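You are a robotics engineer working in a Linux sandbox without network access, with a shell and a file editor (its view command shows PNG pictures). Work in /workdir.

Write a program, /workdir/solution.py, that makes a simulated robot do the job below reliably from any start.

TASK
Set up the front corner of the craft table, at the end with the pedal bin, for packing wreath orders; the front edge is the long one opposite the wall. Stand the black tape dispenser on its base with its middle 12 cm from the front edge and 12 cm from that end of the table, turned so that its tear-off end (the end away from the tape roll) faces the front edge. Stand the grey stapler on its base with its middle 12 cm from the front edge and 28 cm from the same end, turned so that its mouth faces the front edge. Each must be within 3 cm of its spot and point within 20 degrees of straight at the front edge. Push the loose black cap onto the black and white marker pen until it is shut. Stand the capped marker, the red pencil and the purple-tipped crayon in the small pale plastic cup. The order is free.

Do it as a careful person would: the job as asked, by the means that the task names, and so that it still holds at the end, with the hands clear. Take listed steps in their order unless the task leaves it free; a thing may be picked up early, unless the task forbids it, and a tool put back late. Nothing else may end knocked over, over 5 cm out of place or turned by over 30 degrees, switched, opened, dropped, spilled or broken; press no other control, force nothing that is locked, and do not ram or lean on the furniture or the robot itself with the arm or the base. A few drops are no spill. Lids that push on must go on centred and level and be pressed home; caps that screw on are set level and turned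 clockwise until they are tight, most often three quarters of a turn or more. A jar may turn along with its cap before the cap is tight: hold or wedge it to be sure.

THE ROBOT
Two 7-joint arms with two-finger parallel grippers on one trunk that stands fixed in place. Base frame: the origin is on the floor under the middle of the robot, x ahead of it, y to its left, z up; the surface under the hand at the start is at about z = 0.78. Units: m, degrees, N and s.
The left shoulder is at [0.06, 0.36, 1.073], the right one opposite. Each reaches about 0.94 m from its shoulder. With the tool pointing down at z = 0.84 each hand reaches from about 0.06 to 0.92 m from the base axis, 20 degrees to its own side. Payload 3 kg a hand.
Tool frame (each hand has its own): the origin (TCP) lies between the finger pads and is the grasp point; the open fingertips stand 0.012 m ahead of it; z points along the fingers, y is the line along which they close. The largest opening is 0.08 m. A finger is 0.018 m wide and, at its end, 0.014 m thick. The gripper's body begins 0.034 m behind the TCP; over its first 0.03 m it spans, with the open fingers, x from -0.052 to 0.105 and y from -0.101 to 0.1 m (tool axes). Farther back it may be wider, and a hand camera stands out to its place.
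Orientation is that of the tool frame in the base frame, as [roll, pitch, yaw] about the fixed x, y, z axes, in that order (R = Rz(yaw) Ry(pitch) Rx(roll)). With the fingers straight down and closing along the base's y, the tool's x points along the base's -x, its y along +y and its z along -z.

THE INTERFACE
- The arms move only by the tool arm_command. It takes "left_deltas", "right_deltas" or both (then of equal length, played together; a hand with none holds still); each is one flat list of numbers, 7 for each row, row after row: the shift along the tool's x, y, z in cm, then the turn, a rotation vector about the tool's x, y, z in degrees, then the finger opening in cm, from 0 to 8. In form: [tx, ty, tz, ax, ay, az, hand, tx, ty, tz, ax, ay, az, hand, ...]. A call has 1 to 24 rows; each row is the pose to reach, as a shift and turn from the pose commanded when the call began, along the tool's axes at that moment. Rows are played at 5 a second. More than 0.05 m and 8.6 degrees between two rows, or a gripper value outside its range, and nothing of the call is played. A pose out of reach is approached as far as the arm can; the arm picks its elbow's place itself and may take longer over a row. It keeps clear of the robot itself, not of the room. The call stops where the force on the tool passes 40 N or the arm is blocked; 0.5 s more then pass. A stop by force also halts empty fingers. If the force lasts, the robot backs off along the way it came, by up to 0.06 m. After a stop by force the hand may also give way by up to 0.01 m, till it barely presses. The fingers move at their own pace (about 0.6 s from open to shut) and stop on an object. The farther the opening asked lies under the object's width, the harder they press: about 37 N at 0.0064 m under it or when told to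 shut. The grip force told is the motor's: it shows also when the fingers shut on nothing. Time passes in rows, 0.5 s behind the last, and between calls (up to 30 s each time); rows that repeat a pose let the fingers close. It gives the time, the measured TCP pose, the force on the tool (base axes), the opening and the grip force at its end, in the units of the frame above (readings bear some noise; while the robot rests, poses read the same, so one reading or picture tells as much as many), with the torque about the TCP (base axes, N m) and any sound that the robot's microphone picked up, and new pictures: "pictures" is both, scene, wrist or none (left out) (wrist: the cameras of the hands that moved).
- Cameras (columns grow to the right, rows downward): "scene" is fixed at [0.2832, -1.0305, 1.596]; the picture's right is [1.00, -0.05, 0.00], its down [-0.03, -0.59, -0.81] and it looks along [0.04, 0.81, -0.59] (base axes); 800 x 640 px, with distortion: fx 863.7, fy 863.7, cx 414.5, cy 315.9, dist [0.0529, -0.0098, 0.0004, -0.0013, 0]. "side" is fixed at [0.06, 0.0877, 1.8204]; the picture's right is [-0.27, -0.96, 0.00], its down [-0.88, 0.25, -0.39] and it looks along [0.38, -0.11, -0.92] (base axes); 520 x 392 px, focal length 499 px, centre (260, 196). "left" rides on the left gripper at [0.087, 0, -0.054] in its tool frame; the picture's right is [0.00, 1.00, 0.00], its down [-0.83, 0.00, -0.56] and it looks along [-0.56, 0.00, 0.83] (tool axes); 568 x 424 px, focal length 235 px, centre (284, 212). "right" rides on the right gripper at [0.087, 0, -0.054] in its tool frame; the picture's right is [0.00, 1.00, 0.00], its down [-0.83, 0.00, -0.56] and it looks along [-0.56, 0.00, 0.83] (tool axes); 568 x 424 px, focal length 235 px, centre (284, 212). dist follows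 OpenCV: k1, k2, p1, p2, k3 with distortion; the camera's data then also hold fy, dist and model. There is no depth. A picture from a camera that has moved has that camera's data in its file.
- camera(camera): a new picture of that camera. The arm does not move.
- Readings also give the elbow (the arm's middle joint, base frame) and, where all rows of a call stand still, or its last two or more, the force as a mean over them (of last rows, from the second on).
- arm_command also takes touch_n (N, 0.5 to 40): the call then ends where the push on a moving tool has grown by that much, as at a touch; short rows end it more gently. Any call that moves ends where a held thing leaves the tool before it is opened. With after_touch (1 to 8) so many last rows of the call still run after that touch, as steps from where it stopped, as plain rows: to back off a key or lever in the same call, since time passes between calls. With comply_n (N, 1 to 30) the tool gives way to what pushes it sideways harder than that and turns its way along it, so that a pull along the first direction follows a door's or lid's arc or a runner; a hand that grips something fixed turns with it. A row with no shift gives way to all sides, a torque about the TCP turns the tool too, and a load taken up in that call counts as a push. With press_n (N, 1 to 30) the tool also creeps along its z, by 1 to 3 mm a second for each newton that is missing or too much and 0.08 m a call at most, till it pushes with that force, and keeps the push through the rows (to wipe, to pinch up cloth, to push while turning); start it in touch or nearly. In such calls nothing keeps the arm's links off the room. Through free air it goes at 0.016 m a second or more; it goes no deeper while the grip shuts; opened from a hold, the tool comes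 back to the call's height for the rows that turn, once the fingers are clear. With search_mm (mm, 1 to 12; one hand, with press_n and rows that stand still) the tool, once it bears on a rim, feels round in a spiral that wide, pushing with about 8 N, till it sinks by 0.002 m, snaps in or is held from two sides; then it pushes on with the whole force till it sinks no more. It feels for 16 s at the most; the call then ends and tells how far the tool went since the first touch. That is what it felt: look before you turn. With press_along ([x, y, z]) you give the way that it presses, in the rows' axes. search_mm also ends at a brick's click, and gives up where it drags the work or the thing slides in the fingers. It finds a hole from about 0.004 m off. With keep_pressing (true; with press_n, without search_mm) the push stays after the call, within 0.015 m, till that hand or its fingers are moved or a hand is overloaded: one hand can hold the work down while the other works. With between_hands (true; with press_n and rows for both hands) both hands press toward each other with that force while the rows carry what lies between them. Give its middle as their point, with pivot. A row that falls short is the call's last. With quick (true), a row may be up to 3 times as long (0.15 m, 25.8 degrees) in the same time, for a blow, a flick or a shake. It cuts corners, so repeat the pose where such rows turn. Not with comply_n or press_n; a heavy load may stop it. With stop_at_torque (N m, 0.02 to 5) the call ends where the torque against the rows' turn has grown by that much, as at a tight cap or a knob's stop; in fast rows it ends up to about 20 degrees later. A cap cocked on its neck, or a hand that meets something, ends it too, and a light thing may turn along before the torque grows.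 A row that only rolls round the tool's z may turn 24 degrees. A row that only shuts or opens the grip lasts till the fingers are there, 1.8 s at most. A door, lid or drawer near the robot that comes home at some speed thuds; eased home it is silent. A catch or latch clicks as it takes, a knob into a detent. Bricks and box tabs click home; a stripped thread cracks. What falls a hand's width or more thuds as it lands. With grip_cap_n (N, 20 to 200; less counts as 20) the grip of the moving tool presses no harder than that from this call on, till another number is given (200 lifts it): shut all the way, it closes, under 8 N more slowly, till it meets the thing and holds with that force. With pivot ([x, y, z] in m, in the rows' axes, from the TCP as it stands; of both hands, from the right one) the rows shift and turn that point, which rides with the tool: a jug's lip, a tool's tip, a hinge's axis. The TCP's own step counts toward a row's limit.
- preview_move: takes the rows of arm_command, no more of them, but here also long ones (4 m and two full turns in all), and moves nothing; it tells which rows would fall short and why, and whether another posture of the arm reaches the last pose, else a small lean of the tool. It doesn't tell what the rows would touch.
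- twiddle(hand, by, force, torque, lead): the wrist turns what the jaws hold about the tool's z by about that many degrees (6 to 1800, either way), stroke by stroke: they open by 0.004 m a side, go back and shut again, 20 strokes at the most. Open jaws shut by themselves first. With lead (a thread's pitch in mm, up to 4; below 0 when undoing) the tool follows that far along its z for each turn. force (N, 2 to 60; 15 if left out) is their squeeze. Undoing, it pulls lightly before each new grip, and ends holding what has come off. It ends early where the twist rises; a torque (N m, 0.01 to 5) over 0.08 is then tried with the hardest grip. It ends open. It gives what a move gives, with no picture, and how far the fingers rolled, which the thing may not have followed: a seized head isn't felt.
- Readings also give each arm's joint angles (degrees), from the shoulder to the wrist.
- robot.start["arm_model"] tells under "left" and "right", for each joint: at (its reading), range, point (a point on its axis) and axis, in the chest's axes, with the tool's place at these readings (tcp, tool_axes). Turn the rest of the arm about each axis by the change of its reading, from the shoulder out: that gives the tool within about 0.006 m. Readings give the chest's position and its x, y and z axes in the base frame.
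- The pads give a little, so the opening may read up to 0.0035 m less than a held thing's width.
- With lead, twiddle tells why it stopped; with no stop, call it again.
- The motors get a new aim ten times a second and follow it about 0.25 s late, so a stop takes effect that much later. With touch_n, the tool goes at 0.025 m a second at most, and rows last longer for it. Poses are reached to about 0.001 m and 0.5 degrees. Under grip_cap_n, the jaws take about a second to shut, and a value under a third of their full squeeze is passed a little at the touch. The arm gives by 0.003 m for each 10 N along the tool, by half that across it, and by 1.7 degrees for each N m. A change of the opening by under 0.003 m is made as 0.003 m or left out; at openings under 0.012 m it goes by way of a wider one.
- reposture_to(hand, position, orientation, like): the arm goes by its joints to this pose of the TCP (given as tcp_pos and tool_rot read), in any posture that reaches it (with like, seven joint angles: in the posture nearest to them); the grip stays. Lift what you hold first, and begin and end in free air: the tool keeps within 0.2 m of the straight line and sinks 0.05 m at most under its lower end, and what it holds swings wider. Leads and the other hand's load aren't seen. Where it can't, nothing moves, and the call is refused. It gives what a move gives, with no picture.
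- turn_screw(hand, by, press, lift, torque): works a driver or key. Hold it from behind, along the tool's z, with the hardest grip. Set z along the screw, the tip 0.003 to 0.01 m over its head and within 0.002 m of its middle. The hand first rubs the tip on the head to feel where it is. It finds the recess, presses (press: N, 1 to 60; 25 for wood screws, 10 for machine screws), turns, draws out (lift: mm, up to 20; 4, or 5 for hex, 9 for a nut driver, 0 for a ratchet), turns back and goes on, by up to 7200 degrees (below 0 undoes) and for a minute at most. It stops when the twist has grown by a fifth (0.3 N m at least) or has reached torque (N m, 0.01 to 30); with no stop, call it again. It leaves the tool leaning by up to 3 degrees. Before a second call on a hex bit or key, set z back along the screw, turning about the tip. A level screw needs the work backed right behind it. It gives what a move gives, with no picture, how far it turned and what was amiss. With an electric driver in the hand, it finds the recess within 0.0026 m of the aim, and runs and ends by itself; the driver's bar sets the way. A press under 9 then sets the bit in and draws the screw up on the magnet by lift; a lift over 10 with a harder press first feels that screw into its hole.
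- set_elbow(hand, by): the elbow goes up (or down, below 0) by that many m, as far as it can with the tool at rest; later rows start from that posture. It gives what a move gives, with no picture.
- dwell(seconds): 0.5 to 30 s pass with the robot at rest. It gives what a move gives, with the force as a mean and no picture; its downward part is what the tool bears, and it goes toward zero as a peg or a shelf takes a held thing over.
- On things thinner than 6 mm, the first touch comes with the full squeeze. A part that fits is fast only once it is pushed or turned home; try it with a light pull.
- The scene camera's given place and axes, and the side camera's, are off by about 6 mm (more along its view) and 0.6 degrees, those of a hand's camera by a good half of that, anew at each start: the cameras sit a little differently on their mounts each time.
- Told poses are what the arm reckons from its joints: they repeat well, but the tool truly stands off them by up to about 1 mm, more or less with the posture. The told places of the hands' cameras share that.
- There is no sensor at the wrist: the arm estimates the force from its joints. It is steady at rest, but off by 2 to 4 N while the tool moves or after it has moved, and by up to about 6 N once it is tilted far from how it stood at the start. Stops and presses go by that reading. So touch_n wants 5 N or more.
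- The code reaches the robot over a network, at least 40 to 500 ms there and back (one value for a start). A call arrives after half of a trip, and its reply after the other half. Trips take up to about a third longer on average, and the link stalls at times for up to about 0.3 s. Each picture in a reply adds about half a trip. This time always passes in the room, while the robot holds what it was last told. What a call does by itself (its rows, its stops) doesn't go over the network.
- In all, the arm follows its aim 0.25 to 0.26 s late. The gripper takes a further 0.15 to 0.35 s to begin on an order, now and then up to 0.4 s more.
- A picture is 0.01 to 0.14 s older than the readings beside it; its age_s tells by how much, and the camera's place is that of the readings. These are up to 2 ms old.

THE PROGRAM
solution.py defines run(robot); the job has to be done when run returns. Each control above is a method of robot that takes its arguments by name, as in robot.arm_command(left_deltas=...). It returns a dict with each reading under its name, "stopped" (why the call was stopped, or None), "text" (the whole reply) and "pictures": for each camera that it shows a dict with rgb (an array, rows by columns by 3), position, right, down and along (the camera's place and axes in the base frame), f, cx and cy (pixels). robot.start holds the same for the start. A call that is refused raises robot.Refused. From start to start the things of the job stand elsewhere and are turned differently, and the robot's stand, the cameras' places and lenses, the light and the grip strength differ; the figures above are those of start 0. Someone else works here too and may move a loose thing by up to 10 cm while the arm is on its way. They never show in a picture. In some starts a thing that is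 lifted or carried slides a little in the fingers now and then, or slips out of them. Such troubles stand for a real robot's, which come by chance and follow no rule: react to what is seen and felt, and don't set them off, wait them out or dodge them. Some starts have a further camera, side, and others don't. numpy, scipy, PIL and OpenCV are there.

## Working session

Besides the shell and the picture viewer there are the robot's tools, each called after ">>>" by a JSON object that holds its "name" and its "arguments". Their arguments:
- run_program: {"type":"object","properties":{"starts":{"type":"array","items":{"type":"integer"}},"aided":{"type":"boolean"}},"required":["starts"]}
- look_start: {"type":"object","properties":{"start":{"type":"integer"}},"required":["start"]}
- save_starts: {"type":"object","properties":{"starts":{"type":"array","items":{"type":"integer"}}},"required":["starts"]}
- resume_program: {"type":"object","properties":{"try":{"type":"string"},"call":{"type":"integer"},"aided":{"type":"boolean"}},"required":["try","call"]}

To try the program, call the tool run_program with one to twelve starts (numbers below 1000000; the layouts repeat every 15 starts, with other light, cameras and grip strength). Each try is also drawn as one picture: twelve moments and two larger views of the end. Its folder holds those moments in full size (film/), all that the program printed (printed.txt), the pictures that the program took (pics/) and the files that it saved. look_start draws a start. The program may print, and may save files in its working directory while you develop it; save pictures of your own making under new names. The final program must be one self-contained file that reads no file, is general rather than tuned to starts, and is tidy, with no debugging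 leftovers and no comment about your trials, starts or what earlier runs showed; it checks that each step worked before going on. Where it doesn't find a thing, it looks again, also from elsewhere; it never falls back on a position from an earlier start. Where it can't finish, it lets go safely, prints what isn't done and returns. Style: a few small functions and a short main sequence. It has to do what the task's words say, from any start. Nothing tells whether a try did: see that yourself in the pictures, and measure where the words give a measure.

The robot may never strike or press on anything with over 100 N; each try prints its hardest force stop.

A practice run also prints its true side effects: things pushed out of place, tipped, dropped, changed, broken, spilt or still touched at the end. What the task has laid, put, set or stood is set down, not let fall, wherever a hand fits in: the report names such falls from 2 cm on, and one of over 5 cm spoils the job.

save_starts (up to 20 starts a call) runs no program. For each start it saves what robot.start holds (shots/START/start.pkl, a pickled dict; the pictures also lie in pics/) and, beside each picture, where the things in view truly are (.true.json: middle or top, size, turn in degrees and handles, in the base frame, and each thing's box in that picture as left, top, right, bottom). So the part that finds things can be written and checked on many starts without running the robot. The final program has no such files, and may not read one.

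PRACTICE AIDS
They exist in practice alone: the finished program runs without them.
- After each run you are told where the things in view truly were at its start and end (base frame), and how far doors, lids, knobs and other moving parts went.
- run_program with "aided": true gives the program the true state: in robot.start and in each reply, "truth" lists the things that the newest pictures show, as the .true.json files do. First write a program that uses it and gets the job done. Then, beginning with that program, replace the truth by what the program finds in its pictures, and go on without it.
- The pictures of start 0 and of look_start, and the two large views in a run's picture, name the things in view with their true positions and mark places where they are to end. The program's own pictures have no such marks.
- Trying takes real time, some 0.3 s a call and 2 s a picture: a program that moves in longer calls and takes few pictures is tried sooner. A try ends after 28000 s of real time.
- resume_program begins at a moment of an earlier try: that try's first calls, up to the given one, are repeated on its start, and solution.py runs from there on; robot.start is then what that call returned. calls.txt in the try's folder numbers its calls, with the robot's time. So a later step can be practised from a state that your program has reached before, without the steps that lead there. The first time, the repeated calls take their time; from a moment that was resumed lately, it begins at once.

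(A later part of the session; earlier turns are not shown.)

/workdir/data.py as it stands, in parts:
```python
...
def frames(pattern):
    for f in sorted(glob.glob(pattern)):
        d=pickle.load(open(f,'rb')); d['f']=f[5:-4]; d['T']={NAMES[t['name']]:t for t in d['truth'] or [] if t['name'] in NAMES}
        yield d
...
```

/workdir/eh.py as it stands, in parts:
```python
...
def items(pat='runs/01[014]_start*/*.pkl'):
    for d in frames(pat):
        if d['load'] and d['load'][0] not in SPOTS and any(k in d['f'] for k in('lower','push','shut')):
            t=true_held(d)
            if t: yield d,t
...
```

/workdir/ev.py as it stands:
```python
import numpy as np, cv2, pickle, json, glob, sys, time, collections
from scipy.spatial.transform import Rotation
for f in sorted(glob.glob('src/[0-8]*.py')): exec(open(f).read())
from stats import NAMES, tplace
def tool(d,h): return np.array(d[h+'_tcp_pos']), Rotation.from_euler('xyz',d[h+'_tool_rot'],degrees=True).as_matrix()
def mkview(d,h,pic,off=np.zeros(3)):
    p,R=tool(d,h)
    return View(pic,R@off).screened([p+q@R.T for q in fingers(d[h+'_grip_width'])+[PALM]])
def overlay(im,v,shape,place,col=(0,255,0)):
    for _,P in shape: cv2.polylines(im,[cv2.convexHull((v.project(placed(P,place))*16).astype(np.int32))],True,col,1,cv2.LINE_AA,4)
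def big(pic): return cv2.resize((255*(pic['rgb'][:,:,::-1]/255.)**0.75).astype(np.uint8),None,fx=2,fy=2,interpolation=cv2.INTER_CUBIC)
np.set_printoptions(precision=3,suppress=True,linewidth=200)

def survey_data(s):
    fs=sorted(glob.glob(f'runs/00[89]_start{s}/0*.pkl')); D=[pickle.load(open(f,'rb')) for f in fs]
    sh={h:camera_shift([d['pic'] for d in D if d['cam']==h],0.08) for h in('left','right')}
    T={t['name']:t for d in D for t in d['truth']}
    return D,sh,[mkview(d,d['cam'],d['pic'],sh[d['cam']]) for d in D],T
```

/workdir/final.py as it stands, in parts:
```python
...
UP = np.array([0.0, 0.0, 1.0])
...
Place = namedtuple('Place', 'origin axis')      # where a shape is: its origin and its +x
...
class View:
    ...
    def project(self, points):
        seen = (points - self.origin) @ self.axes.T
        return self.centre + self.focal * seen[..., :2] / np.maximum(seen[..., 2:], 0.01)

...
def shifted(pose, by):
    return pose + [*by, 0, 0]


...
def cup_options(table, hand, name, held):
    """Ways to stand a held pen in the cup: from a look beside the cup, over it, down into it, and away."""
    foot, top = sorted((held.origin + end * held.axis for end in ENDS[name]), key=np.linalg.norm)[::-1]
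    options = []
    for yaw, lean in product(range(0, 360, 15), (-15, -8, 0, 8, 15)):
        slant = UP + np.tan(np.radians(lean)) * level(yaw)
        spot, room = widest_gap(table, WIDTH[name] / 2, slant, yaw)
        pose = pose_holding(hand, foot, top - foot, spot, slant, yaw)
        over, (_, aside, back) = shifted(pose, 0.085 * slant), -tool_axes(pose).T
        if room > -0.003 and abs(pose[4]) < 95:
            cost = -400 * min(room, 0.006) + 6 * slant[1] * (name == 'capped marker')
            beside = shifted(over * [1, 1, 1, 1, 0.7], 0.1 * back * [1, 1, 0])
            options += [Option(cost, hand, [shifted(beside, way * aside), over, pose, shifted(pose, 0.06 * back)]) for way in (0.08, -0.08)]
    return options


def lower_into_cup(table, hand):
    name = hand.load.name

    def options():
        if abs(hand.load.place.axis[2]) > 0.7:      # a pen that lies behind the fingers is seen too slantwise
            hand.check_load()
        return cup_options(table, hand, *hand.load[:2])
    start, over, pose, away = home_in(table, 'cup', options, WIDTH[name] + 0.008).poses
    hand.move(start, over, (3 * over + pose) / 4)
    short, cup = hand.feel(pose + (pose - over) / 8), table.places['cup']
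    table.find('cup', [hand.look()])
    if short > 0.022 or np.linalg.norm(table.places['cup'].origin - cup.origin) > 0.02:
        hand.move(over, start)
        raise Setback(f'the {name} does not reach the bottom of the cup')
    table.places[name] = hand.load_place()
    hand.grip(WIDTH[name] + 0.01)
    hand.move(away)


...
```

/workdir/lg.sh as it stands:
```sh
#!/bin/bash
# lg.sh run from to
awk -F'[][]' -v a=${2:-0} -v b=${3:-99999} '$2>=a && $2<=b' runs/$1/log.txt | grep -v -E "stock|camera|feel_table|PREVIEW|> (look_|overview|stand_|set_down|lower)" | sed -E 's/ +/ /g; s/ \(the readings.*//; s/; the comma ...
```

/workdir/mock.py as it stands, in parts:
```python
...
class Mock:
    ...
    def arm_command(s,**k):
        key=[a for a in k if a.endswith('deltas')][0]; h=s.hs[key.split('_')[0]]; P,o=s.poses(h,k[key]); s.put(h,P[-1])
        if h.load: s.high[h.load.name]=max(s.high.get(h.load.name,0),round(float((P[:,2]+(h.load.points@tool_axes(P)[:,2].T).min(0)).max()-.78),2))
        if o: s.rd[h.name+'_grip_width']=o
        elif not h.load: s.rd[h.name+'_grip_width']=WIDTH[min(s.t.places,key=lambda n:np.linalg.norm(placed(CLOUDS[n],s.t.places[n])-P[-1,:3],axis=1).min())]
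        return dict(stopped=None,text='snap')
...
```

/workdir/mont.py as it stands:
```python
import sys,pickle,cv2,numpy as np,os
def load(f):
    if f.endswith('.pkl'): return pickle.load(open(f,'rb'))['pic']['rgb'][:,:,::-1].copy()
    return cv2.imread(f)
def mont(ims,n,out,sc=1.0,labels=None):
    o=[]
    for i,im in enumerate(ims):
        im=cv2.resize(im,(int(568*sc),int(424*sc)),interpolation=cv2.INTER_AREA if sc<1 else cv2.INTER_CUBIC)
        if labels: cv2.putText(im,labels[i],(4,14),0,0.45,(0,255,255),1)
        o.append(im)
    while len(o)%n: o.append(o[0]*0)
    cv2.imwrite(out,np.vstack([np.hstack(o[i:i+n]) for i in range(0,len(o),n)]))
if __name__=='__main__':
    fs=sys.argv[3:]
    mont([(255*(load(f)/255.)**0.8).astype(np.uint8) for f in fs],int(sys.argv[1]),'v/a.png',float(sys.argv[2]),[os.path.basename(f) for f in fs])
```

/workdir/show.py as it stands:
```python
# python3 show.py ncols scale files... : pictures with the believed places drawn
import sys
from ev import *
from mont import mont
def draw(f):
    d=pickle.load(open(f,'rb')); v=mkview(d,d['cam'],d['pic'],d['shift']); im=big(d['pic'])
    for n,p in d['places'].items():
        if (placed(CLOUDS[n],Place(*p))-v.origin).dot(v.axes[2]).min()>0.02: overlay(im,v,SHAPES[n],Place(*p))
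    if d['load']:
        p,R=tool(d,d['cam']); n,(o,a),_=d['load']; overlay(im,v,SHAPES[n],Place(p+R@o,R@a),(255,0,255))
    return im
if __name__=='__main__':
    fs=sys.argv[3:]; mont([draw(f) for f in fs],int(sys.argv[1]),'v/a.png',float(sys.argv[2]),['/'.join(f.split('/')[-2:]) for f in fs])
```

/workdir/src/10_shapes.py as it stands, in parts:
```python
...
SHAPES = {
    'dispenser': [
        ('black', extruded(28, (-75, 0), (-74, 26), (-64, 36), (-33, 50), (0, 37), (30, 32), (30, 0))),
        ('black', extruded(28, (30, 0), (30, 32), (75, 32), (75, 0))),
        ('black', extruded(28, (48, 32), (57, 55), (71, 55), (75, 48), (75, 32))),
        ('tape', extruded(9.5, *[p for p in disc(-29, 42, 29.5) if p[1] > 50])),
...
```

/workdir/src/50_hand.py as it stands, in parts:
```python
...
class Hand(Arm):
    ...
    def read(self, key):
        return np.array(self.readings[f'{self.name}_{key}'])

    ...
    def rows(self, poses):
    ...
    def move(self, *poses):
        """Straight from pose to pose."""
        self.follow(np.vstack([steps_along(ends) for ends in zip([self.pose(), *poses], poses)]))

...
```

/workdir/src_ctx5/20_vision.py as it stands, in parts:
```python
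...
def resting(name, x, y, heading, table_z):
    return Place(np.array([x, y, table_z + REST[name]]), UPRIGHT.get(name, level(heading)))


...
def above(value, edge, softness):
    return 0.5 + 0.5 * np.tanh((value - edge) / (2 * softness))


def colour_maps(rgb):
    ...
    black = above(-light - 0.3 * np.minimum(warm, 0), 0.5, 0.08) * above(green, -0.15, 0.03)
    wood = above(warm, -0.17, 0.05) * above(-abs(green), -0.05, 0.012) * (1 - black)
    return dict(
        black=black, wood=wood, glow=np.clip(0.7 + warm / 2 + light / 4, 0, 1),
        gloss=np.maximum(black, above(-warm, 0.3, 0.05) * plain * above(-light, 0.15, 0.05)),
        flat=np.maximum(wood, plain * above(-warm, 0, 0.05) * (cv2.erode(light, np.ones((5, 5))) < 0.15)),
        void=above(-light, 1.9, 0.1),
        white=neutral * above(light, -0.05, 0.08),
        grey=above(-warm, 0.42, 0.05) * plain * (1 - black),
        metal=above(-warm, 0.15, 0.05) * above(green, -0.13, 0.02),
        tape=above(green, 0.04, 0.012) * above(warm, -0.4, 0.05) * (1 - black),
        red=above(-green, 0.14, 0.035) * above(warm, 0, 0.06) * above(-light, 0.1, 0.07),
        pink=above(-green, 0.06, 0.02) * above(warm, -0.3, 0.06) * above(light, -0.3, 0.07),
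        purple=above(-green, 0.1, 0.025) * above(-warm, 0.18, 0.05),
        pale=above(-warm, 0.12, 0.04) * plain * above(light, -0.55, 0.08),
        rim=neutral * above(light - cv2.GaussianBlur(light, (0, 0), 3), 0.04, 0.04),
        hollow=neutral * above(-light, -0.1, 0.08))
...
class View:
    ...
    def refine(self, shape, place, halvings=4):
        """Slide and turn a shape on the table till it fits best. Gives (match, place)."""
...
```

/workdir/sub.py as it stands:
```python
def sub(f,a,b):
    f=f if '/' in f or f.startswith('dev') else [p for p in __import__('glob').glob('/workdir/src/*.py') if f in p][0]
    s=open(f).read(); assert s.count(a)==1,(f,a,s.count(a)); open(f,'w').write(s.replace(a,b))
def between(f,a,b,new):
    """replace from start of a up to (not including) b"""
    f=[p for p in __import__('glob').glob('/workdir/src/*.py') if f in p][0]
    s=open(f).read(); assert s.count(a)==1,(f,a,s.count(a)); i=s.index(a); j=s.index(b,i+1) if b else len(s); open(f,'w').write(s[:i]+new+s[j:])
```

```bash
cd /workdir; W=150 ./lg.sh 020_start44 100 500 | grep -v "feel\|approach\|find cup\|grip" | head -90; grep -c PREVIEW runs/020_start44/log.txt
```

```text
[102] find dispenser True 0.85 err mm [-0.0, 1.0, -36.3] az 60 tilt 90 true -120.0 0
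[102] > fetch dispenser
[107] find dispenser True 0.78 err mm [-1.0, 1.5, -36.3] az 60 tilt 90 true -120.0 0
[113] STOP stopped in row 20 (right hand): the held thing left the tool
[114] SETBACK the dispenser slipped out of the fingers
[114] > let_go
[116] > survey
[119] truth dispenser [0.365, 0.052, 0.816] 138.0 0 pic 19
[144] in cup capped marker True [0.65, 0.61] err mm [-1.0, 0.9, -3.3] az -92 tilt 26 true 179.0 29
[149] find dispenser True 0.82 err mm [1.4, 1.0, -36.3] az -42 tilt 90 true 138.0 0
[149] > fetch dispenser
[154] find dispenser True 0.8 err mm [-0.4, 0.6, -36.3] az -41 tilt 90 true 138.0 0
[165] truth dispenser [0.37, -0.159, 0.816] -1.0 0 pic 29
[165] find dispenser True 0.82 err mm [-2.0, 0.6, -36.3] az 180 tilt 90 true -1.0 0
[170] find dispenser True 0.69 err mm [1.5, 2.0, -36.3] az -177 tilt 90 true -1.0 0
[177] find stapler True 0.62 err mm [-0.5, 1.7, -16.3] az 90 tilt 90 true -90.0 0
[177] > fetch stapler
[180] REFUSED reposture_to it found no way there; nothing moved {'position': [0.27, 0.34, 1.08], 'orientation': [180.0, -0.0, -90.21]}
[188] find stapler True 0.61 err mm [-1.0, 73.7, -16.3] az 86 tilt 90 true -90.0 0
[195] REFUSED reposture_to it found no way there; nothing moved {'position': [0.26, 0.41, 1.08], 'orientation': [180.0, -0.0, 85.7]}
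[199] REFUSED reposture_to it found no way there; nothing moved {'position': [0.26, 0.41, 1.08], 'orientation': [180.0, -15.0, 85.7]}
[203] REFUSED reposture_to it found no way there; nothing moved {'position': [0.26, 0.41, 1.08], 'orientation': [180.0, 15.0, -94.3]}
[210] REFUSED reposture_to it found no way there; nothing moved {'position': [0.26, 0.41, 1.08], 'orientation': [180.0, -0.0, 85.7]}
[214] REFUSED reposture_to it found no way there; nothing moved {'position': [0.26, 0.41, 1.08], 'orientation': [180.0, -15.0, 85.7]}
[217] SETBACK no hand has room and reach for it
[217] > fetch stapler
[218] REFUSED reposture_to it found no way there; nothing moved {'position': [0.27, 0.41, 1.08], 'orientation': [180.0, -10.0, 85.7]}
[225] REFUSED reposture_to it found no way there; nothing moved {'position': [0.26, 0.41, 1.08], 'orientation': [180.0, -10.0, 85.7]}
[235] REFUSED reposture_to it found no way there; nothing moved {'position': [0.26, 0.41, 1.08], 'orientation': [180.0, -0.0, 85.7]}
[247] REFUSED reposture_to it found no way there; nothing moved {'position': [0.27, 0.41, 1.08], 'orientation': [180.0, -10.0, 85.7]}
[251] REFUSED reposture_to it found no way there; nothing moved {'position': [0.27, 0.41, 1.08], 'orientation': [180.0, 10.0, -94.3]}
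[258] REFUSED reposture_to it found no way there; nothing moved {'position': [0.26, 0.41, 1.08], 'orientation': [180.0, 10.0, -94.3]}
[262] REFUSED reposture_to it found no way there; nothing moved {'position': [0.26, 0.41, 1.08], 'orientation': [180.0, -0.0, -94.3]}
[274] SETBACK no hand has room and reach for it
[274] > fetch stapler
[287] REFUSED reposture_to it found no way there; nothing moved {'position': [0.27, 0.41, 1.08], 'orientation': [180.0, 10.0, -94.3]}
[296] find stapler True 0.6 err mm [0.0, 0.7, -16.3] az 89 tilt 90 true -90.0 0
[297] REFUSED reposture_to it found no way there; nothing moved {'position': [0.27, 0.34, 1.08], 'orientation': [180.0, -0.0, -90.72]}
[301] REFUSED reposture_to it found no way there; nothing moved {'position': [0.27, 0.34, 1.08], 'orientation': [180.0, -0.0, 89.28]}
[304] find stapler True 0.7 err mm [-0.4, 2.0, -16.3] az 91 tilt 90 true -90.0 0
[308] > put_aside right
[315] truth stapler [0.428, 0.121, 0.796] 179.0 0 pic 35
[315] find stapler True 0.72 err mm [1.0, 1.1, -16.3] az -1 tilt 90 true 179.0 0
[315] > fetch stapler
[320] find stapler True 0.73 err mm [0.5, 0.9, -16.3] az -1 tilt 90 true 179.0 0
[332] truth stapler [0.37, 0.001, 0.796] 0.0 0 pic 37
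[332] find stapler True 0.78 err mm [-1.7, 1.1, -16.3] az 180 tilt 90 true 0.0 0
[337] find stapler True 0.65 err mm [-1.0, 3.4, -16.3] az -178 tilt 90 true 0.0 0
[337] > fetch crayon
[342] find crayon True 0.79 err mm [1.0, -0.7, -0.3] az 136 tilt 90 true 136.0 0
[350] truth crayon [0.558, 0.229, 0.913] -61.0 66 pic 40
[356] truth crayon [0.549, 0.093, 0.83] 108.0 90 pic 41
[368] in cup capped marker True [0.66, 0.68] err mm [1.1, -1.3, -3.2] az -90 tilt 26 true 180.0 29
[368] in cup crayon True [0.73, 0.73] err mm [0.5, 4.4, -1.5] az -92 tilt 6 true -73.0 90
[368] > fetch pencil
[375] find pencil True 0.79 err mm [-0.8, -3.3, -0.6] az -93 tilt 90 true -94.0 0
[383] truth pencil [0.441, 0.123, 0.957] 134.0 67 pic 45
[389] truth pencil [0.583, 0.097, 0.87] 29.0 90 pic 46
[396] truth pencil [0.578, 0.069, 0.859] 92.0 69 pic 47
[401] in cup capped marker True [0.52, 0.66] err mm [-1.4, 1.5, -3.2] az -90 tilt 26 true -179.0 29
[401] in cup crayon True [0.69, 0.79] err mm [3.4, -4.2, -1.9] az 133 tilt 9 true -84.0 90
[401] in cup pencil False False err mm [3.9, 30.0, 6.9] az 0 tilt 0 true 92.0 69
[406] in cup pencil False False err mm [2.9, 28.5, 6.9] az 0 tilt 0 true 92.0 69
[413] in cup pencil False False err mm [4.6, 27.6, 6.9] az 0 tilt 0 true 92.0 69
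[413] SETBACK the pencil is not to be seen in the cup
[413] > let_go
[415] > survey
[445] in cup capped marker True [0.64, 0.51] err mm [-0.2, 0.7, -3.2] az -93 tilt 26 true -179.0 29
[445] in cup crayon True [0.69, 0.72] err mm [3.3, -4.9, -1.9] az 131 tilt 9 true -84.0 90
[445] in cup pencil False False err mm [3.9, 29.3, 6.9] az 0 tilt 0 true 92.0 69
[450] in cup pencil False False err mm [3.9, 30.0, 6.9] az 0 tilt 0 true 92.0 69
[457] in cup pencil False False err mm [4.6, 27.0, 6.9] az 0 tilt 0 true 92.0 69
[457] > let_go
96
```

```bash
cd /workdir; awk -F'[][]' '$2>=156 && $2<=180' runs/020_start40/log.txt | sed -E 's/ +/ /g' | cut -c1-160; ls runs/020_start40/02[5-9]* runs/020_start44/03[0-5]*;  sed -n 156,175p runs/020_start40/calls.txt | cut -c1-200
```

```text
[157] feel left left mm 0.7 F [-0.5 0.4 2.2]
[158] grip left 0 0.0067
[158] > lower_into_cup left
[160] approach left [ 0.521 -0.017 0.947 270. 55.93 ] j [ 8 15 24 128 85 40 49]
[161] truth crayon [0.519, -0.014, 0.913] 90.0 68 pic 26
[161] find cup True 0.78 err mm [-0.2, -0.1, -0.4] az 0 tilt 0 true 6.0 0
[165] feel left left mm 11.4 F [ 1.5 -0.1 -0.4]
[166] truth crayon [0.6, -0.127, 0.83] -89.0 92 pic 27
[166] find cup False 0.43 err mm [-0.2, -0.1, -0.4] az 0 tilt 0 true 6.0 0
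[167] grip left 0.018000000000000002 0.0177
[168] > look_into_cup
[173] truth marker [0.614, -0.095, 0.841] -179.0 28 pic 28
[173] truth cup [0.612, -0.081, 0.81] -6.0 0 pic 28
[173] truth crayon [0.605, -0.07, 0.823] -111.0 122 pic 28
[173] truth cap [0.611, -0.12, 0.887] -37.0 28 pic 28
[173] find cup True 0.75 err mm [-2.0, 0.6, -0.4] az 0 tilt 0 true -6.0 0
[178] find cup True 0.77 err mm [-0.5, 0.6, -0.4] az 0 tilt 0 true -6.0 0
[178] in cup capped marker True [0.66, 0.71] err mm [-1.9, 0.1, -4.4] az -89 tilt 26 true -179.0 28
[178] in cup crayon True [0.79, 0.76] err mm [5.9, -2.3, -1.5] az -93 tilt 32 true -111.0 122
[178] > stand_in_cup pencil
[178] > fetch pencil
[180] approach left [ 0.349 -0.017 0.874 90. -10. ] j [ 36 7 16 147 13 19 -49]
runs/020_start40/025_fetch.pkl
runs/020_start40/026_lower_into_cup.pkl
runs/020_start40/027_lower_into_cup.pkl
runs/020_start40/028_look_into_cup.pkl
runs/020_start40/029_look_into_cup.pkl
runs/020_start44/030_look_from_side.pkl
runs/020_start44/031_look_from_side.pkl
runs/020_start44/032_fetch.pkl
runs/020_start44/033_fetch.pkl
runs/020_start44/034_fetch.pkl
runs/020_start44/035_set_down.pkl
156 357.1 s arm_command
157 358.8 s arm_command
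158 360.2 s arm_command
159 360.9 s preview_move
160 365.6 s arm_command
161 365.9 s camera
162 368.4 s arm_command
163 374.0 s arm_command
164 380.0 s arm_command
165 381.8 s arm_command
166 382.0 s camera
167 383.8 s arm_command
168 385.2 s arm_command
169 387.4 s arm_command
170 390.5 s reposture_to
171 390.8 s preview_move
172 392.6 s arm_command
173 392.9 s camera
174 394.7 s arm_command
175 398.0 s reposture_to
```

```bash
cd /workdir; OMP_NUM_THREADS=1 python3 show.py 2 0.7 runs/020_start44/03[1-4]*.pkl
```

```text
(no output)
```

View /workdir/v/a.png

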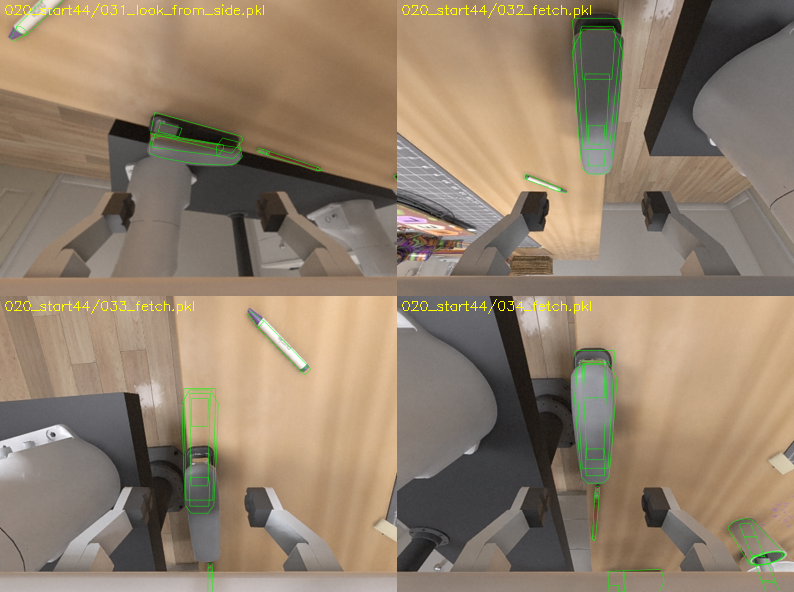

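```bash
cd /workdir; OMP_NUM_THREADS=1 python3 show.py 2 0.9 runs/020_start40/02[6-9]*.pkl; python3 - <<'E'
import pickle
for f in ['026_lower_into_cup','027_lower_into_cup','028_look_into_cup']:
    d=pickle.load(open(f'runs/020_start40/{f}.pkl','rb')); print(f,d['left_tcp_pos'],d['left_tool_rot'],[(t['name'],t['centre'],t['tilt']) for t in d['truth'] if t['name'] in('crayon','glue stick cup','marker pen')])
E
cat x_lying.py | head -20; ls runs/020_start40 runs/020_start40/film
```

```text
026_lower_into_cup [0.5193, -0.017, 0.9479] [179.9, -56.1, -90.0] [('marker pen', [0.613, -0.14, 0.84], 29), ('glue stick cup', [0.614, -0.126, 0.81], 0), ('crayon', [0.519, -0.014, 0.913], 68)]
027_lower_into_cup [0.6001, -0.116, 0.8628] [179.9, -79.9, -89.9] [('marker pen', [0.613, -0.14, 0.84], 29), ('glue stick cup', [0.614, -0.126, 0.81], 0), ('crayon', [0.6, -0.127, 0.83], 92)]
028_look_into_cup [0.5627, -0.156, 1.0211] [179.9, -0.2, -149.7] [('marker pen', [0.614, -0.095, 0.841], 28), ('glue stick cup', [0.612, -0.081, 0.81], 0), ('crayon', [0.605, -0.07, 0.823], 122)]

def run(robot):
    import pickle
    st=pickle.load(open('/workdir/shots/2/start.pkl','rb')) if False else None
    table, readings = Table(), dict(robot.start)
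    print([k for k in robot.start])
    hands = left, right = [Hand(robot, name, readings, table) for name in ('left', 'right')]
    left.other, right.other = right, left
    table.corner=Place(np.array([.25,-.2,.78]),level(0))
    cap=np.array([.493,.603,.789])
    def shot(tag):
        out=robot.camera(camera='left'); d={a:b for a,b in readings.items() if a not in('pictures','arm_model','text')}
        d.update(pic=out['pictures']['left'],cam='left',truth=out['truth'],shift=np.zeros(3),load=None,places={}); pickle.dump(d,open(tag+'.pkl','wb')); return out
    approach([Option(0,left,[view_pose(cap,180,-14,.3)])],.08)
    t=[t for t in shot('top')['truth'] if t['name']=='marker pen cap'][0]; print(t)
    for k in (0,90,180,270):
      for tilt,dist in((-55,.2),(-40,.19)):
        try:
            approach([Option(0,left,[view_pose(np.array(t['centre']),t['yaw']+k,tilt,dist)])],.08); shot(f'v{k}_{-tilt}')
        except Exception as e: print(k,tilt,repr(e))
runs/020_start40:
001_overview.pkl
002_overview.pkl
003_overview.pkl
004_overview.pkl
005_overview.pkl
006_overview.pkl
007_fetch.pkl
008_fetch.pkl
009_push_cap_on.pkl
010_push_cap_on.pkl
011_lower_into_cup.pkl
012_lower_into_cup.pkl
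013_lower_into_cup.pkl
014_lower_into_cup.pkl
015_look_into_cup.pkl
016_look_into_cup.pkl
017_look_from_side.pkl
018_fetch.pkl
019_set_down.pkl
020_look_from_side.pkl
021_look_from_side.pkl
022_fetch.pkl
023_set_down.pkl
024_look_from_side.pkl
025_fetch.pkl
026_lower_into_cup.pkl
027_lower_into_cup.pkl
028_look_into_cup.pkl
029_look_into_cup.pkl
030_fetch.pkl
031_lower_into_cup.pkl
032_lower_into_cup.pkl
033_look_into_cup.pkl
034_look_into_cup.pkl
035_look_into_cup.pkl
036_overview.pkl
037_overview.pkl
038_overview.pkl
039_overview.pkl
040_overview.pkl
041_overview.pkl
042_look_into_cup.pkl
043_look_into_cup.pkl
044_look_into_cup.pkl
calls.txt
film
film.png
log.txt
pics
printed.txt
solution.py

runs/020_start40/film:
00_0s.png
01_25s.png
02_72s.png
03_114s.png
04_142s.png
05_177s.png
06_212s.png
07_267s.png
08_315s.png
09_390s.png
10_464s.png
11_555s.png
```

View /workdir/v/a.png

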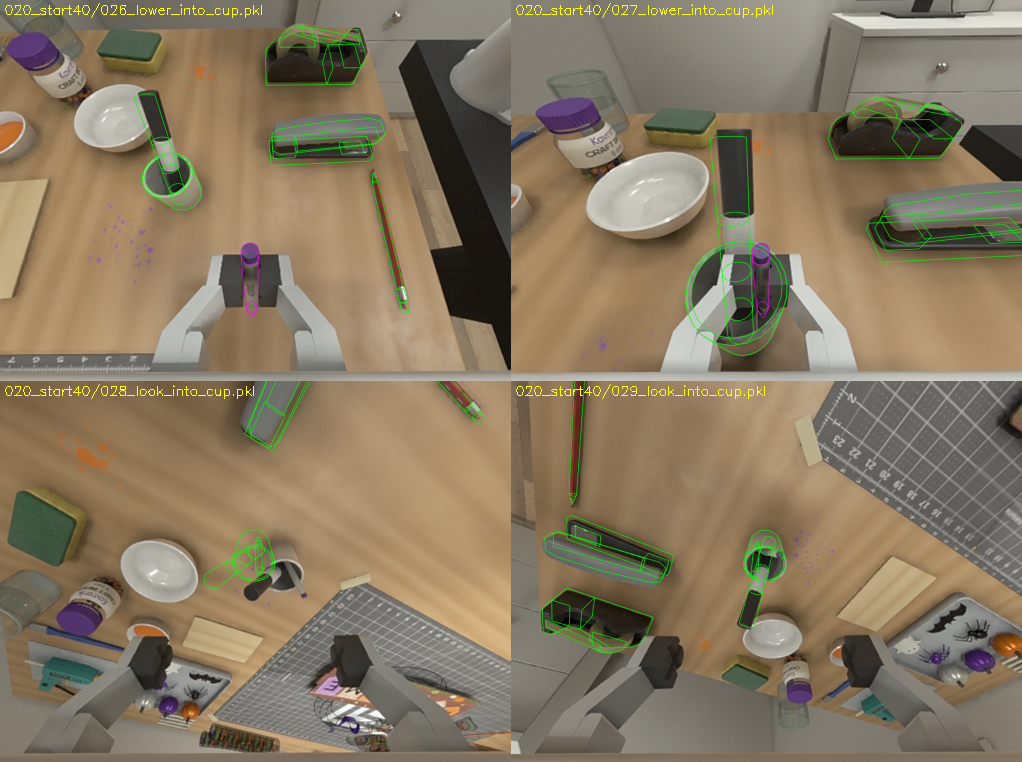

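```bash
cd /workdir; cat > solution.py <<'E'
import numpy as np, pickle
def run(robot):
    def say(tag,o):
        c=robot.camera(camera='left'); pickle.dump(c['pictures']['left'],open(f'{tag}.pkl','wb'))
        print(tag,o['left_tcp_pos'],o['left_grip_width'],o['left_force'],[(t['name'][:6],t['centre'],t['tilt']) for t in c['truth'] if t['name'] in('crayon','glue stick cup')])
    say('a0',robot.start)
    for k in range(6):
        say(f'a{k+1}',robot.arm_command(left_deltas=[0,0,-1,0,0,0,1.8]))
E
```

```text
(no output)
```

>>> {"name": "resume_program", "arguments": {"try": "020_start40", "call": 167, "aided": true}}

```text
start 40: the program ran to its end; ended at 392 s after 13 calls; force stops 0; side effects: none; picture: runs/021_start40/film.png
truly, at the start (base frame, m): marker pen middle [0.541, -0.16, 0.789], turned 0.0 degrees; glue stick cup middle [0.614, -0.125, 0.81], turned 6.0 degrees; pencil middle [0.35, -0.07, 0.784], turned -90.0 degrees; crayon middle [0.498, 0.365, 0.784], turned -7.0 degrees; tape dispenser middle [0.48, -0.05, 0.816], turned -120.0 degrees; craft table right corner top [0.43, -0.26, 0.78], turned -90.0 degrees; stapler middle [0.332, 0.241, 0.796], turned -90.0 degrees; marker pen cap middle [0.54, -0.36, 0.802], turned -90.0 degrees; small bowl middle [0.71, -0.23, 0.801], turned -90.0 degrees; sponge middle [0.73, -0.39, 0.796]; bead jar lid middle [0.815, -0.305, 0.859], turned -90.0 degrees; stapler arm middle [0.332, 0.24, 0.821], turned to -0.0 degrees (shut 0.0, open 9.0)
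truly, at the end (base frame, m): marker pen middle [0.614, -0.1, 0.841], turned 179.0 degrees; glue stick cup middle [0.612, -0.085, 0.81], turned -6.0 degrees; pencil middle [0.35, -0.07, 0.784], turned -90.0 degrees; crayon middle [0.605, -0.075, 0.823], turned -108.0 degrees; tape dispenser middle [0.42, -0.357, 0.816], turned 0.0 degrees; craft table right corner top [0.43, -0.26, 0.78], turned -90.0 degrees; stapler middle [0.42, -0.197, 0.796], turned 0.0 degrees; marker pen cap middle [0.612, -0.124, 0.887], turned -40.0 degrees; small bowl middle [0.71, -0.23, 0.801], turned -90.0 degrees; stapler arm middle [0.421, -0.197, 0.821], turned to -0.0 degrees (shut 0.0, open 9.0); plywood plaque middle [0.85, -0.07, 0.783], turned -86.0 degrees; bead jar lid middle [0.815, -0.305, 0.859], turned -90.0 degrees; bead jar middle [0.815, -0.305, 0.821], turned -90.0 degrees; paint dish middle [0.885, -0.21, 0.793], turned -90.0 degrees; sponge middle [0.73, -0.39, 0.796]; wooden bat middle [0.999, -0.048, 0.785], turned -82.0 degrees
truly, parts that move: stapler arm turns from 0 (shut) to 9 (open) degrees: -0 at the start, -0 to 0.1 on the way, -0 at the end
a0 [0.5997, -0.1157, 0.8627] 0.0177 [1.6, -0.1, -1.7] [('glue s', [0.614, -0.126, 0.81], 0), ('crayon', [0.604, -0.113, 0.826], 114)]
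a1 [0.5992, -0.1056, 0.8639] 0.0177 [2.1, -1.0, -2.1] [('glue s', [0.614, -0.123, 0.81], 0), ('crayon', [0.605, -0.111, 0.826], 119)]
a2 [0.5992, -0.0962, 0.8654] 0.0177 [3.1, -1.3, -1.6] [('glue s', [0.613, -0.115, 0.81], 0), ('crayon', [0.605, -0.104, 0.824], 120)]
a3 [0.5994, -0.0855, 0.8683] 0.0177 [1.7, -0.9, -2.5] [('glue s', [0.612, -0.106, 0.81], 0), ('crayon', [0.605, -0.096, 0.824], 121)]
a4 [0.5994, -0.0765, 0.87] 0.0177 [2.4, -1.0, -2.1] [('glue s', [0.612, -0.097, 0.81], 0), ('crayon', [0.605, -0.087, 0.823], 122)]
a5 [0.5991, -0.0664, 0.8718] 0.0177 [2.0, -0.8, -2.9] [('glue s', [0.612, -0.088, 0.81], 0), ('crayon', [0.605, -0.079, 0.823], 122)]
a6 [0.5995, -0.057, 0.8731] 0.0177 [0.9, -1.3, -2.4] [('glue s', [0.612, -0.085, 0.81], 0), ('crayon', [0.605, -0.075, 0.823], 122)]
```

```bash
cd /workdir; python3 - <<'E'
import pickle,cv2,numpy as np
from mont import mont
ims=[cv2.resize(pickle.load(open(f'runs/021_start40/a{k}.pkl','rb'))['rgb'][150:424,184:384,::-1],None,fx=2,fy=2,interpolation=cv2.INTER_CUBIC) for k in (0,2,4,6)]
mont(ims,4,'v/a.png',1,['a0','a2','a4','a6'])
E
```

```text
(no output)
```

View /workdir/v/a.png

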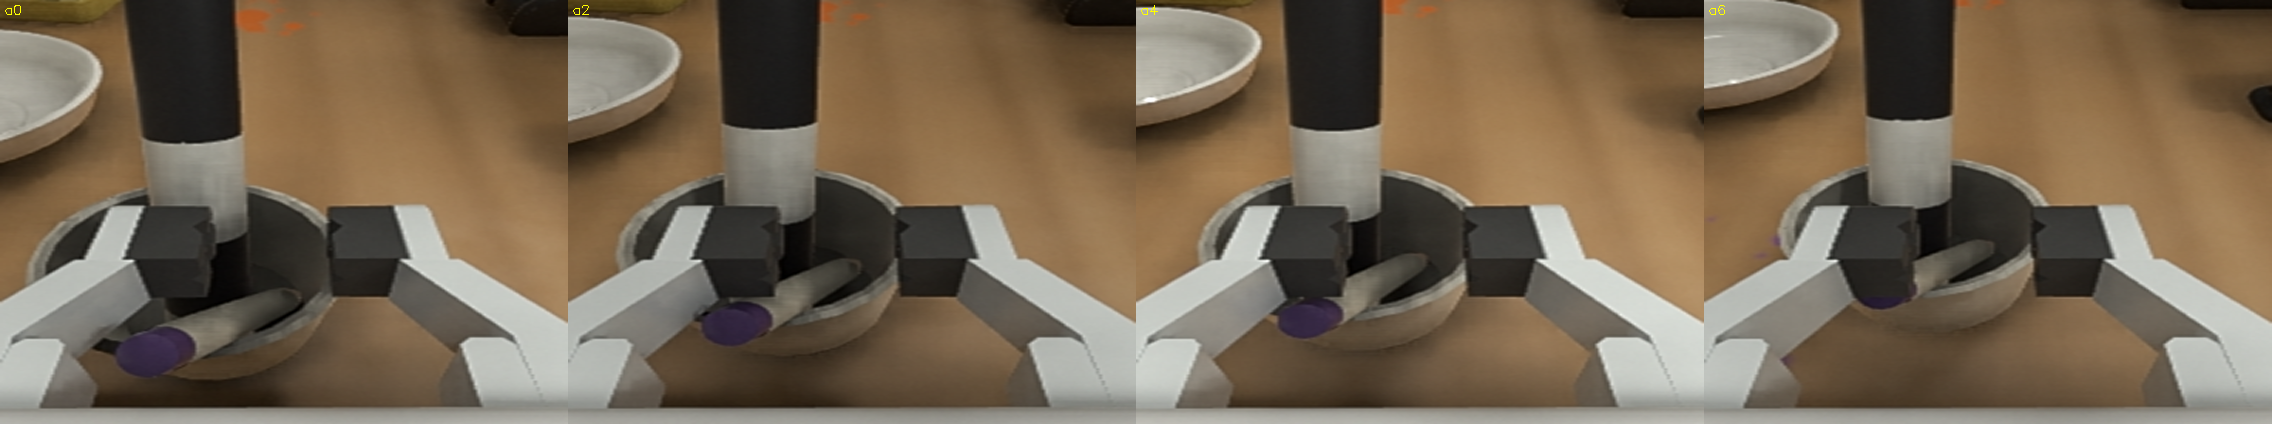

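```bash
cd /workdir; cat > solution.py <<'E'
import numpy as np, pickle
def run(robot):
    def say(tag,o):
        c=robot.camera(camera='left')
        print(tag,o['left_tcp_pos'],o['left_force'],[(t['name'][:6],t['centre'],t['tilt']) for t in c['truth'] if t['name'] in('crayon','glue stick cup')])
    say('a0',robot.start)
    say('up',robot.arm_command(left_deltas=sum([[k*8.5/3*.985,0,-k*8.5/3*.17,0,0,0,1.8] for k in (1,2,3,3)],[])))
E
cat > est.py <<'E'
from data import *
src=open('src/20_vision.py').read()
V={'now':src,
 'g.5':src.replace("grey=above(-warm, 0.42, 0.05) * plain * (1 - black),","grey=above(-warm, 0.42, 0.05) * plain * (1 - black / 2),"),
 'dark':src.replace("grey=above(-warm, 0.42, 0.05) * plain * (1 - black),","grey=above(-warm, 0.35, 0.05) * plain * above(light, -1.2, 0.1),"),
 'dark.5':src.replace("grey=above(-warm, 0.42, 0.05) * plain * (1 - black),","grey=above(-warm, 0.42, 0.05) * plain * above(light, -1.2, 0.1) * (1 - black / 3),")}
V=dict(list(V.items())[int(sys.argv[1])::2])
D=[]
for d in frames('runs/0[12][079]_start*/*.pkl'):
    if d['f'][:3] not in('017','019','020') or 'overview' in d['f'] or 'stapler' not in d['T'] or 'stapler' not in d['places'] or d['load']: continue
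    t=d['T']['stapler']; pl=resting('stapler',*t['centre'][:2],t['yaw']+180,.78); p,R=tool(d,d['cam'])
    seen=(pl.origin+.03*UP-d['pic']['position']); c=seen@d['pic']['along']/np.linalg.norm(seen)
    if ('side' in d['f'] and c>.99) or np.linalg.norm((p-pl.origin)[:2])<.03 or d['f'].startswith('020_start44/033'): D.append((d,pl))
for k,s in V.items():
    exec(s); rows=[]
    for d,pl in D:
        v=mkview(d,d['cam'],d['pic'],d['shift']); m,at=v.refine(SHAPES['stapler'],pl); mf,_=v.refine(SHAPES['stapler'],Place(pl.origin,-pl.axis))
        bad=max([q for q,a in [v.refine(SHAPES['stapler'],Place(pl.origin+w*.06*pl.axis,u*pl.axis),2) for w in(-1,1) for u in(-1,1)] if np.linalg.norm(a.origin-pl.origin)>.015]+[0])
        rows.append((m,np.linalg.norm(at.origin-pl.origin)*1e3,m-mf if 'side' in d['f'] else 9,m-bad,d['f']))
    r=np.array([x[:4] for x in rows]); print(k,len(r),'match',np.sort(r[:,0])[:5].round(2),r[:,0].mean().round(2),'err',np.sort(r[:,1])[-4:].round(1),r[:,1].mean().round(1),'flip',np.sort(r[:,2])[:4].round(2),'slide',np.sort(r[:,3])[:4].round(2),[x[4][:15] for x in sorted(rows)[:3]],flush=True)
E
export OMP_NUM_THREADS=1; time (python3 est.py 0 & python3 est.py 1; wait)
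```

```text
g.5 95 match [0.5  0.51 0.56 0.58 0.59] 0.68 err [6.9 6.9 8.2 8.9] 2.2 flip [0.02 0.03 0.04 0.05] slide [-0.13 -0.12  0.    0.01] ['020_start44/032', '017_start14/032', '020_start39/022']
now 95 match [0.5  0.51 0.56 0.58 0.59] 0.68 err [6.9 6.9 8.2 8.9] 2.2 flip [0.02 0.03 0.04 0.05] slide [-0.13 -0.12  0.    0.01] ['020_start44/032', '017_start14/032', '020_start39/022']
dark.5 95 match [0.5  0.51 0.56 0.58 0.59] 0.68 err [6.9 6.9 8.2 8.9] 2.2 flip [0.02 0.03 0.04 0.05] slide [-0.13 -0.12  0.    0.01] ['020_start44/032', '017_start14/032', '020_start39/022']
dark 95 match [0.5  0.51 0.56 0.58 0.59] 0.68 err [6.9 6.9 8.2 8.9] 2.2 flip [0.02 0.03 0.04 0.05] slide [-0.13 -0.12  0.    0.01] ['020_start44/032', '017_start14/032', '020_start39/022']
real	1m49.225s
user	3m35.060s
sys	0m1.006s
```

>>> {"name": "resume_program", "arguments": {"try": "020_start40", "call": 167, "aided": true}}

```text
start 40: the program ran to its end; ended at 386 s after 3 calls; force stops 0; side effects: none; picture: runs/022_start40/film.png
truly, at the start (base frame, m): marker pen middle [0.541, -0.16, 0.789], turned 0.0 degrees; glue stick cup middle [0.614, -0.125, 0.81], turned 6.0 degrees; pencil middle [0.35, -0.07, 0.784], turned -90.0 degrees; crayon middle [0.498, 0.365, 0.784], turned -7.0 degrees; tape dispenser middle [0.48, -0.05, 0.816], turned -120.0 degrees; craft table right corner top [0.43, -0.26, 0.78], turned -90.0 degrees; stapler middle [0.332, 0.241, 0.796], turned -90.0 degrees; marker pen cap middle [0.54, -0.36, 0.802], turned -90.0 degrees; small bowl middle [0.71, -0.23, 0.801], turned -90.0 degrees; sponge middle [0.73, -0.39, 0.796]; bead jar lid middle [0.815, -0.305, 0.859], turned -90.0 degrees; stapler arm middle [0.332, 0.24,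 0.821], turned to -0.0 degrees (shut 0.0, open 9.0)
truly, at the end (base frame, m): marker pen middle [0.614, -0.14, 0.84], turned -168.0 degrees; glue stick cup middle [0.614, -0.126, 0.81], turned 6.0 degrees; pencil middle [0.35, -0.07, 0.784], turned -90.0 degrees; crayon middle [0.604, -0.113, 0.826], turned -116.0 degrees; tape dispenser middle [0.42, -0.357, 0.816], turned 0.0 degrees; craft table right corner top [0.43, -0.26, 0.78], turned -90.0 degrees; stapler middle [0.42, -0.197, 0.796], turned 0.0 degrees; marker pen cap middle [0.614, -0.166, 0.887], turned -25.0 degrees; small bowl middle [0.71, -0.23, 0.801], turned -90.0 degrees; stapler arm middle [0.421, -0.197, 0.821], turned to -0.0 degrees (shut 0.0, open 9.0); bead jar lid middle [0.815, -0.305, 0.859], turned -90.0 degrees; plywood plaque middle [0.85, -0.07, 0.783], turned -86.0 degrees; bead jar middle [0.815, -0.305, 0.821], turned -90.0 degrees; sponge middle [0.73, -0.39, 0.796]; paint dish middle [0.885, -0.21, 0.793], turned -90.0 degrees; brush water jar middle [0.87, -0.41, 0.822], turned -90.0 degrees
truly, parts that move: stapler arm turns from 0 (shut) to 9 (open) degrees: -0 at the start, -0 to -0 on the way, -0 at the end
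a0 [0.5997, -0.1157, 0.8627] [1.6, -0.1, -1.7] [('glue s', [0.614, -0.126, 0.81], 0), ('crayon', [0.604, -0.113, 0.826], 114)]
up [0.5992, -0.1163, 0.9481] [1.7, 0.7, -2.3] [('glue s', [0.614, -0.126, 0.81], 0), ('crayon', [0.604, -0.113, 0.826], 114)]
```

```bash
cd /workdir; python3 - <<'E'
from sub import *
sub('60',"""over it, down into it, and away.""","""over it, and down into it.""")
sub('60',"over, pose, shifted(pose, 0.06 * back)]) for way in (0.08, -0.08)]","over, pose]) for way in (0.08, -0.08)]")
sub('60',"start, over, pose, away = home_in","start, over, pose = home_in")
sub('60',"""    hand.move(away)
""","""    hand.move(over)         # upward, as a pen may tip behind a pad
""")
s=open('est.py').read()
s=s.replace("exec(s); rows=[]","exec(s,sys.modules['ev'].__dict__); rows=[]").replace("[x[4][:15] for x in sorted(rows)[:3]]","[x[4][4:15] for x in sorted(rows)[:3]],[x[4][4:15] for x in sorted(rows,key=lambda x:x[2])[:4]]")
open('est.py','w').write(s)
E
export OMP_NUM_THREADS=1; time (python3 est.py 0 & python3 est.py 1; wait)
```

```text
g.5 95 match [0.6  0.61 0.61 0.61 0.62] 0.69 err [6.9 6.9 8.2 8.7] 2.2 flip [0.02 0.02 0.03 0.04] slide [-0.04 -0.03  0.01  0.04] ['start14/031', 'start14/032', 'start44/032'] ['start35/021', 'start31/031', 'start31/021', 'start2/021_']
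now 95 match [0.5  0.51 0.56 0.58 0.59] 0.68 err [6.9 6.9 8.2 8.9] 2.2 flip [0.02 0.03 0.04 0.05] slide [-0.13 -0.12  0.    0.01] ['start44/032', 'start14/032', 'start39/022'] ['start35/021', 'start31/031', 'start31/021', 'start13/021']
dark.5 95 match [0.6  0.61 0.62 0.63 0.63] 0.7 err [6.9 6.9 8.2 8.7] 2.2 flip [0.02 0.02 0.03 0.04] slide [-0.02 -0.01  0.01  0.02] ['start14/031', 'start44/031', 'start39/021'] ['start35/021', 'start31/031', 'start31/021', 'start2/021_']
dark 95 match [0.62 0.63 0.64 0.65 0.65] 0.73 err [6.9 7.4 7.8 7.8] 2.2 flip [0.01 0.01 0.02 0.03] slide [0.02 0.02 0.04 0.04] ['start14/031', 'start44/031', 'start39/021'] ['start35/021', 'start31/031', 'start31/021', 'start2/021_']
real	2m1.368s
user	3m55.972s
sys	0m0.988s
```

```bash
cd /workdir; cat > est2.py <<'E'
from data import *
from mont import mont
ims=[];L=[]
for f in sys.argv[1:]:
    for d in frames(f'runs/0[12][079]_start{f}_look_from_side.pkl'):
        t=d['T']['stapler']; pl=resting('stapler',*t['centre'][:2],t['yaw']+180,.78); v=mkview(d,d['cam'],d['pic'],d['shift'])
        m,at=v.refine(SHAPES['stapler'],pl); mf,af=v.refine(SHAPES['stapler'],Place(pl.origin,-pl.axis))
        c=v.project(pl.origin+.025*UP).astype(int); w=np.s_[c[1]-90:c[1]+90,c[0]-170:c[0]+170]
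        im=big(d['pic']); o=im.copy(); overlay(o,v,SHAPES['stapler'],at)
        ims+=[im[w],o[w],np.dstack([v.maps['black'],v.maps['grey'],v.maps['wood']])[w]]; L+=[f,f'{m:.2f} {mf:.2f}','']
mont(ims,3,'v/a.png',1.3,L)
E
OMP_NUM_THREADS=1 python3 est2.py 35/021 31/031 31/021 13/021
```

```text
(no output)
```

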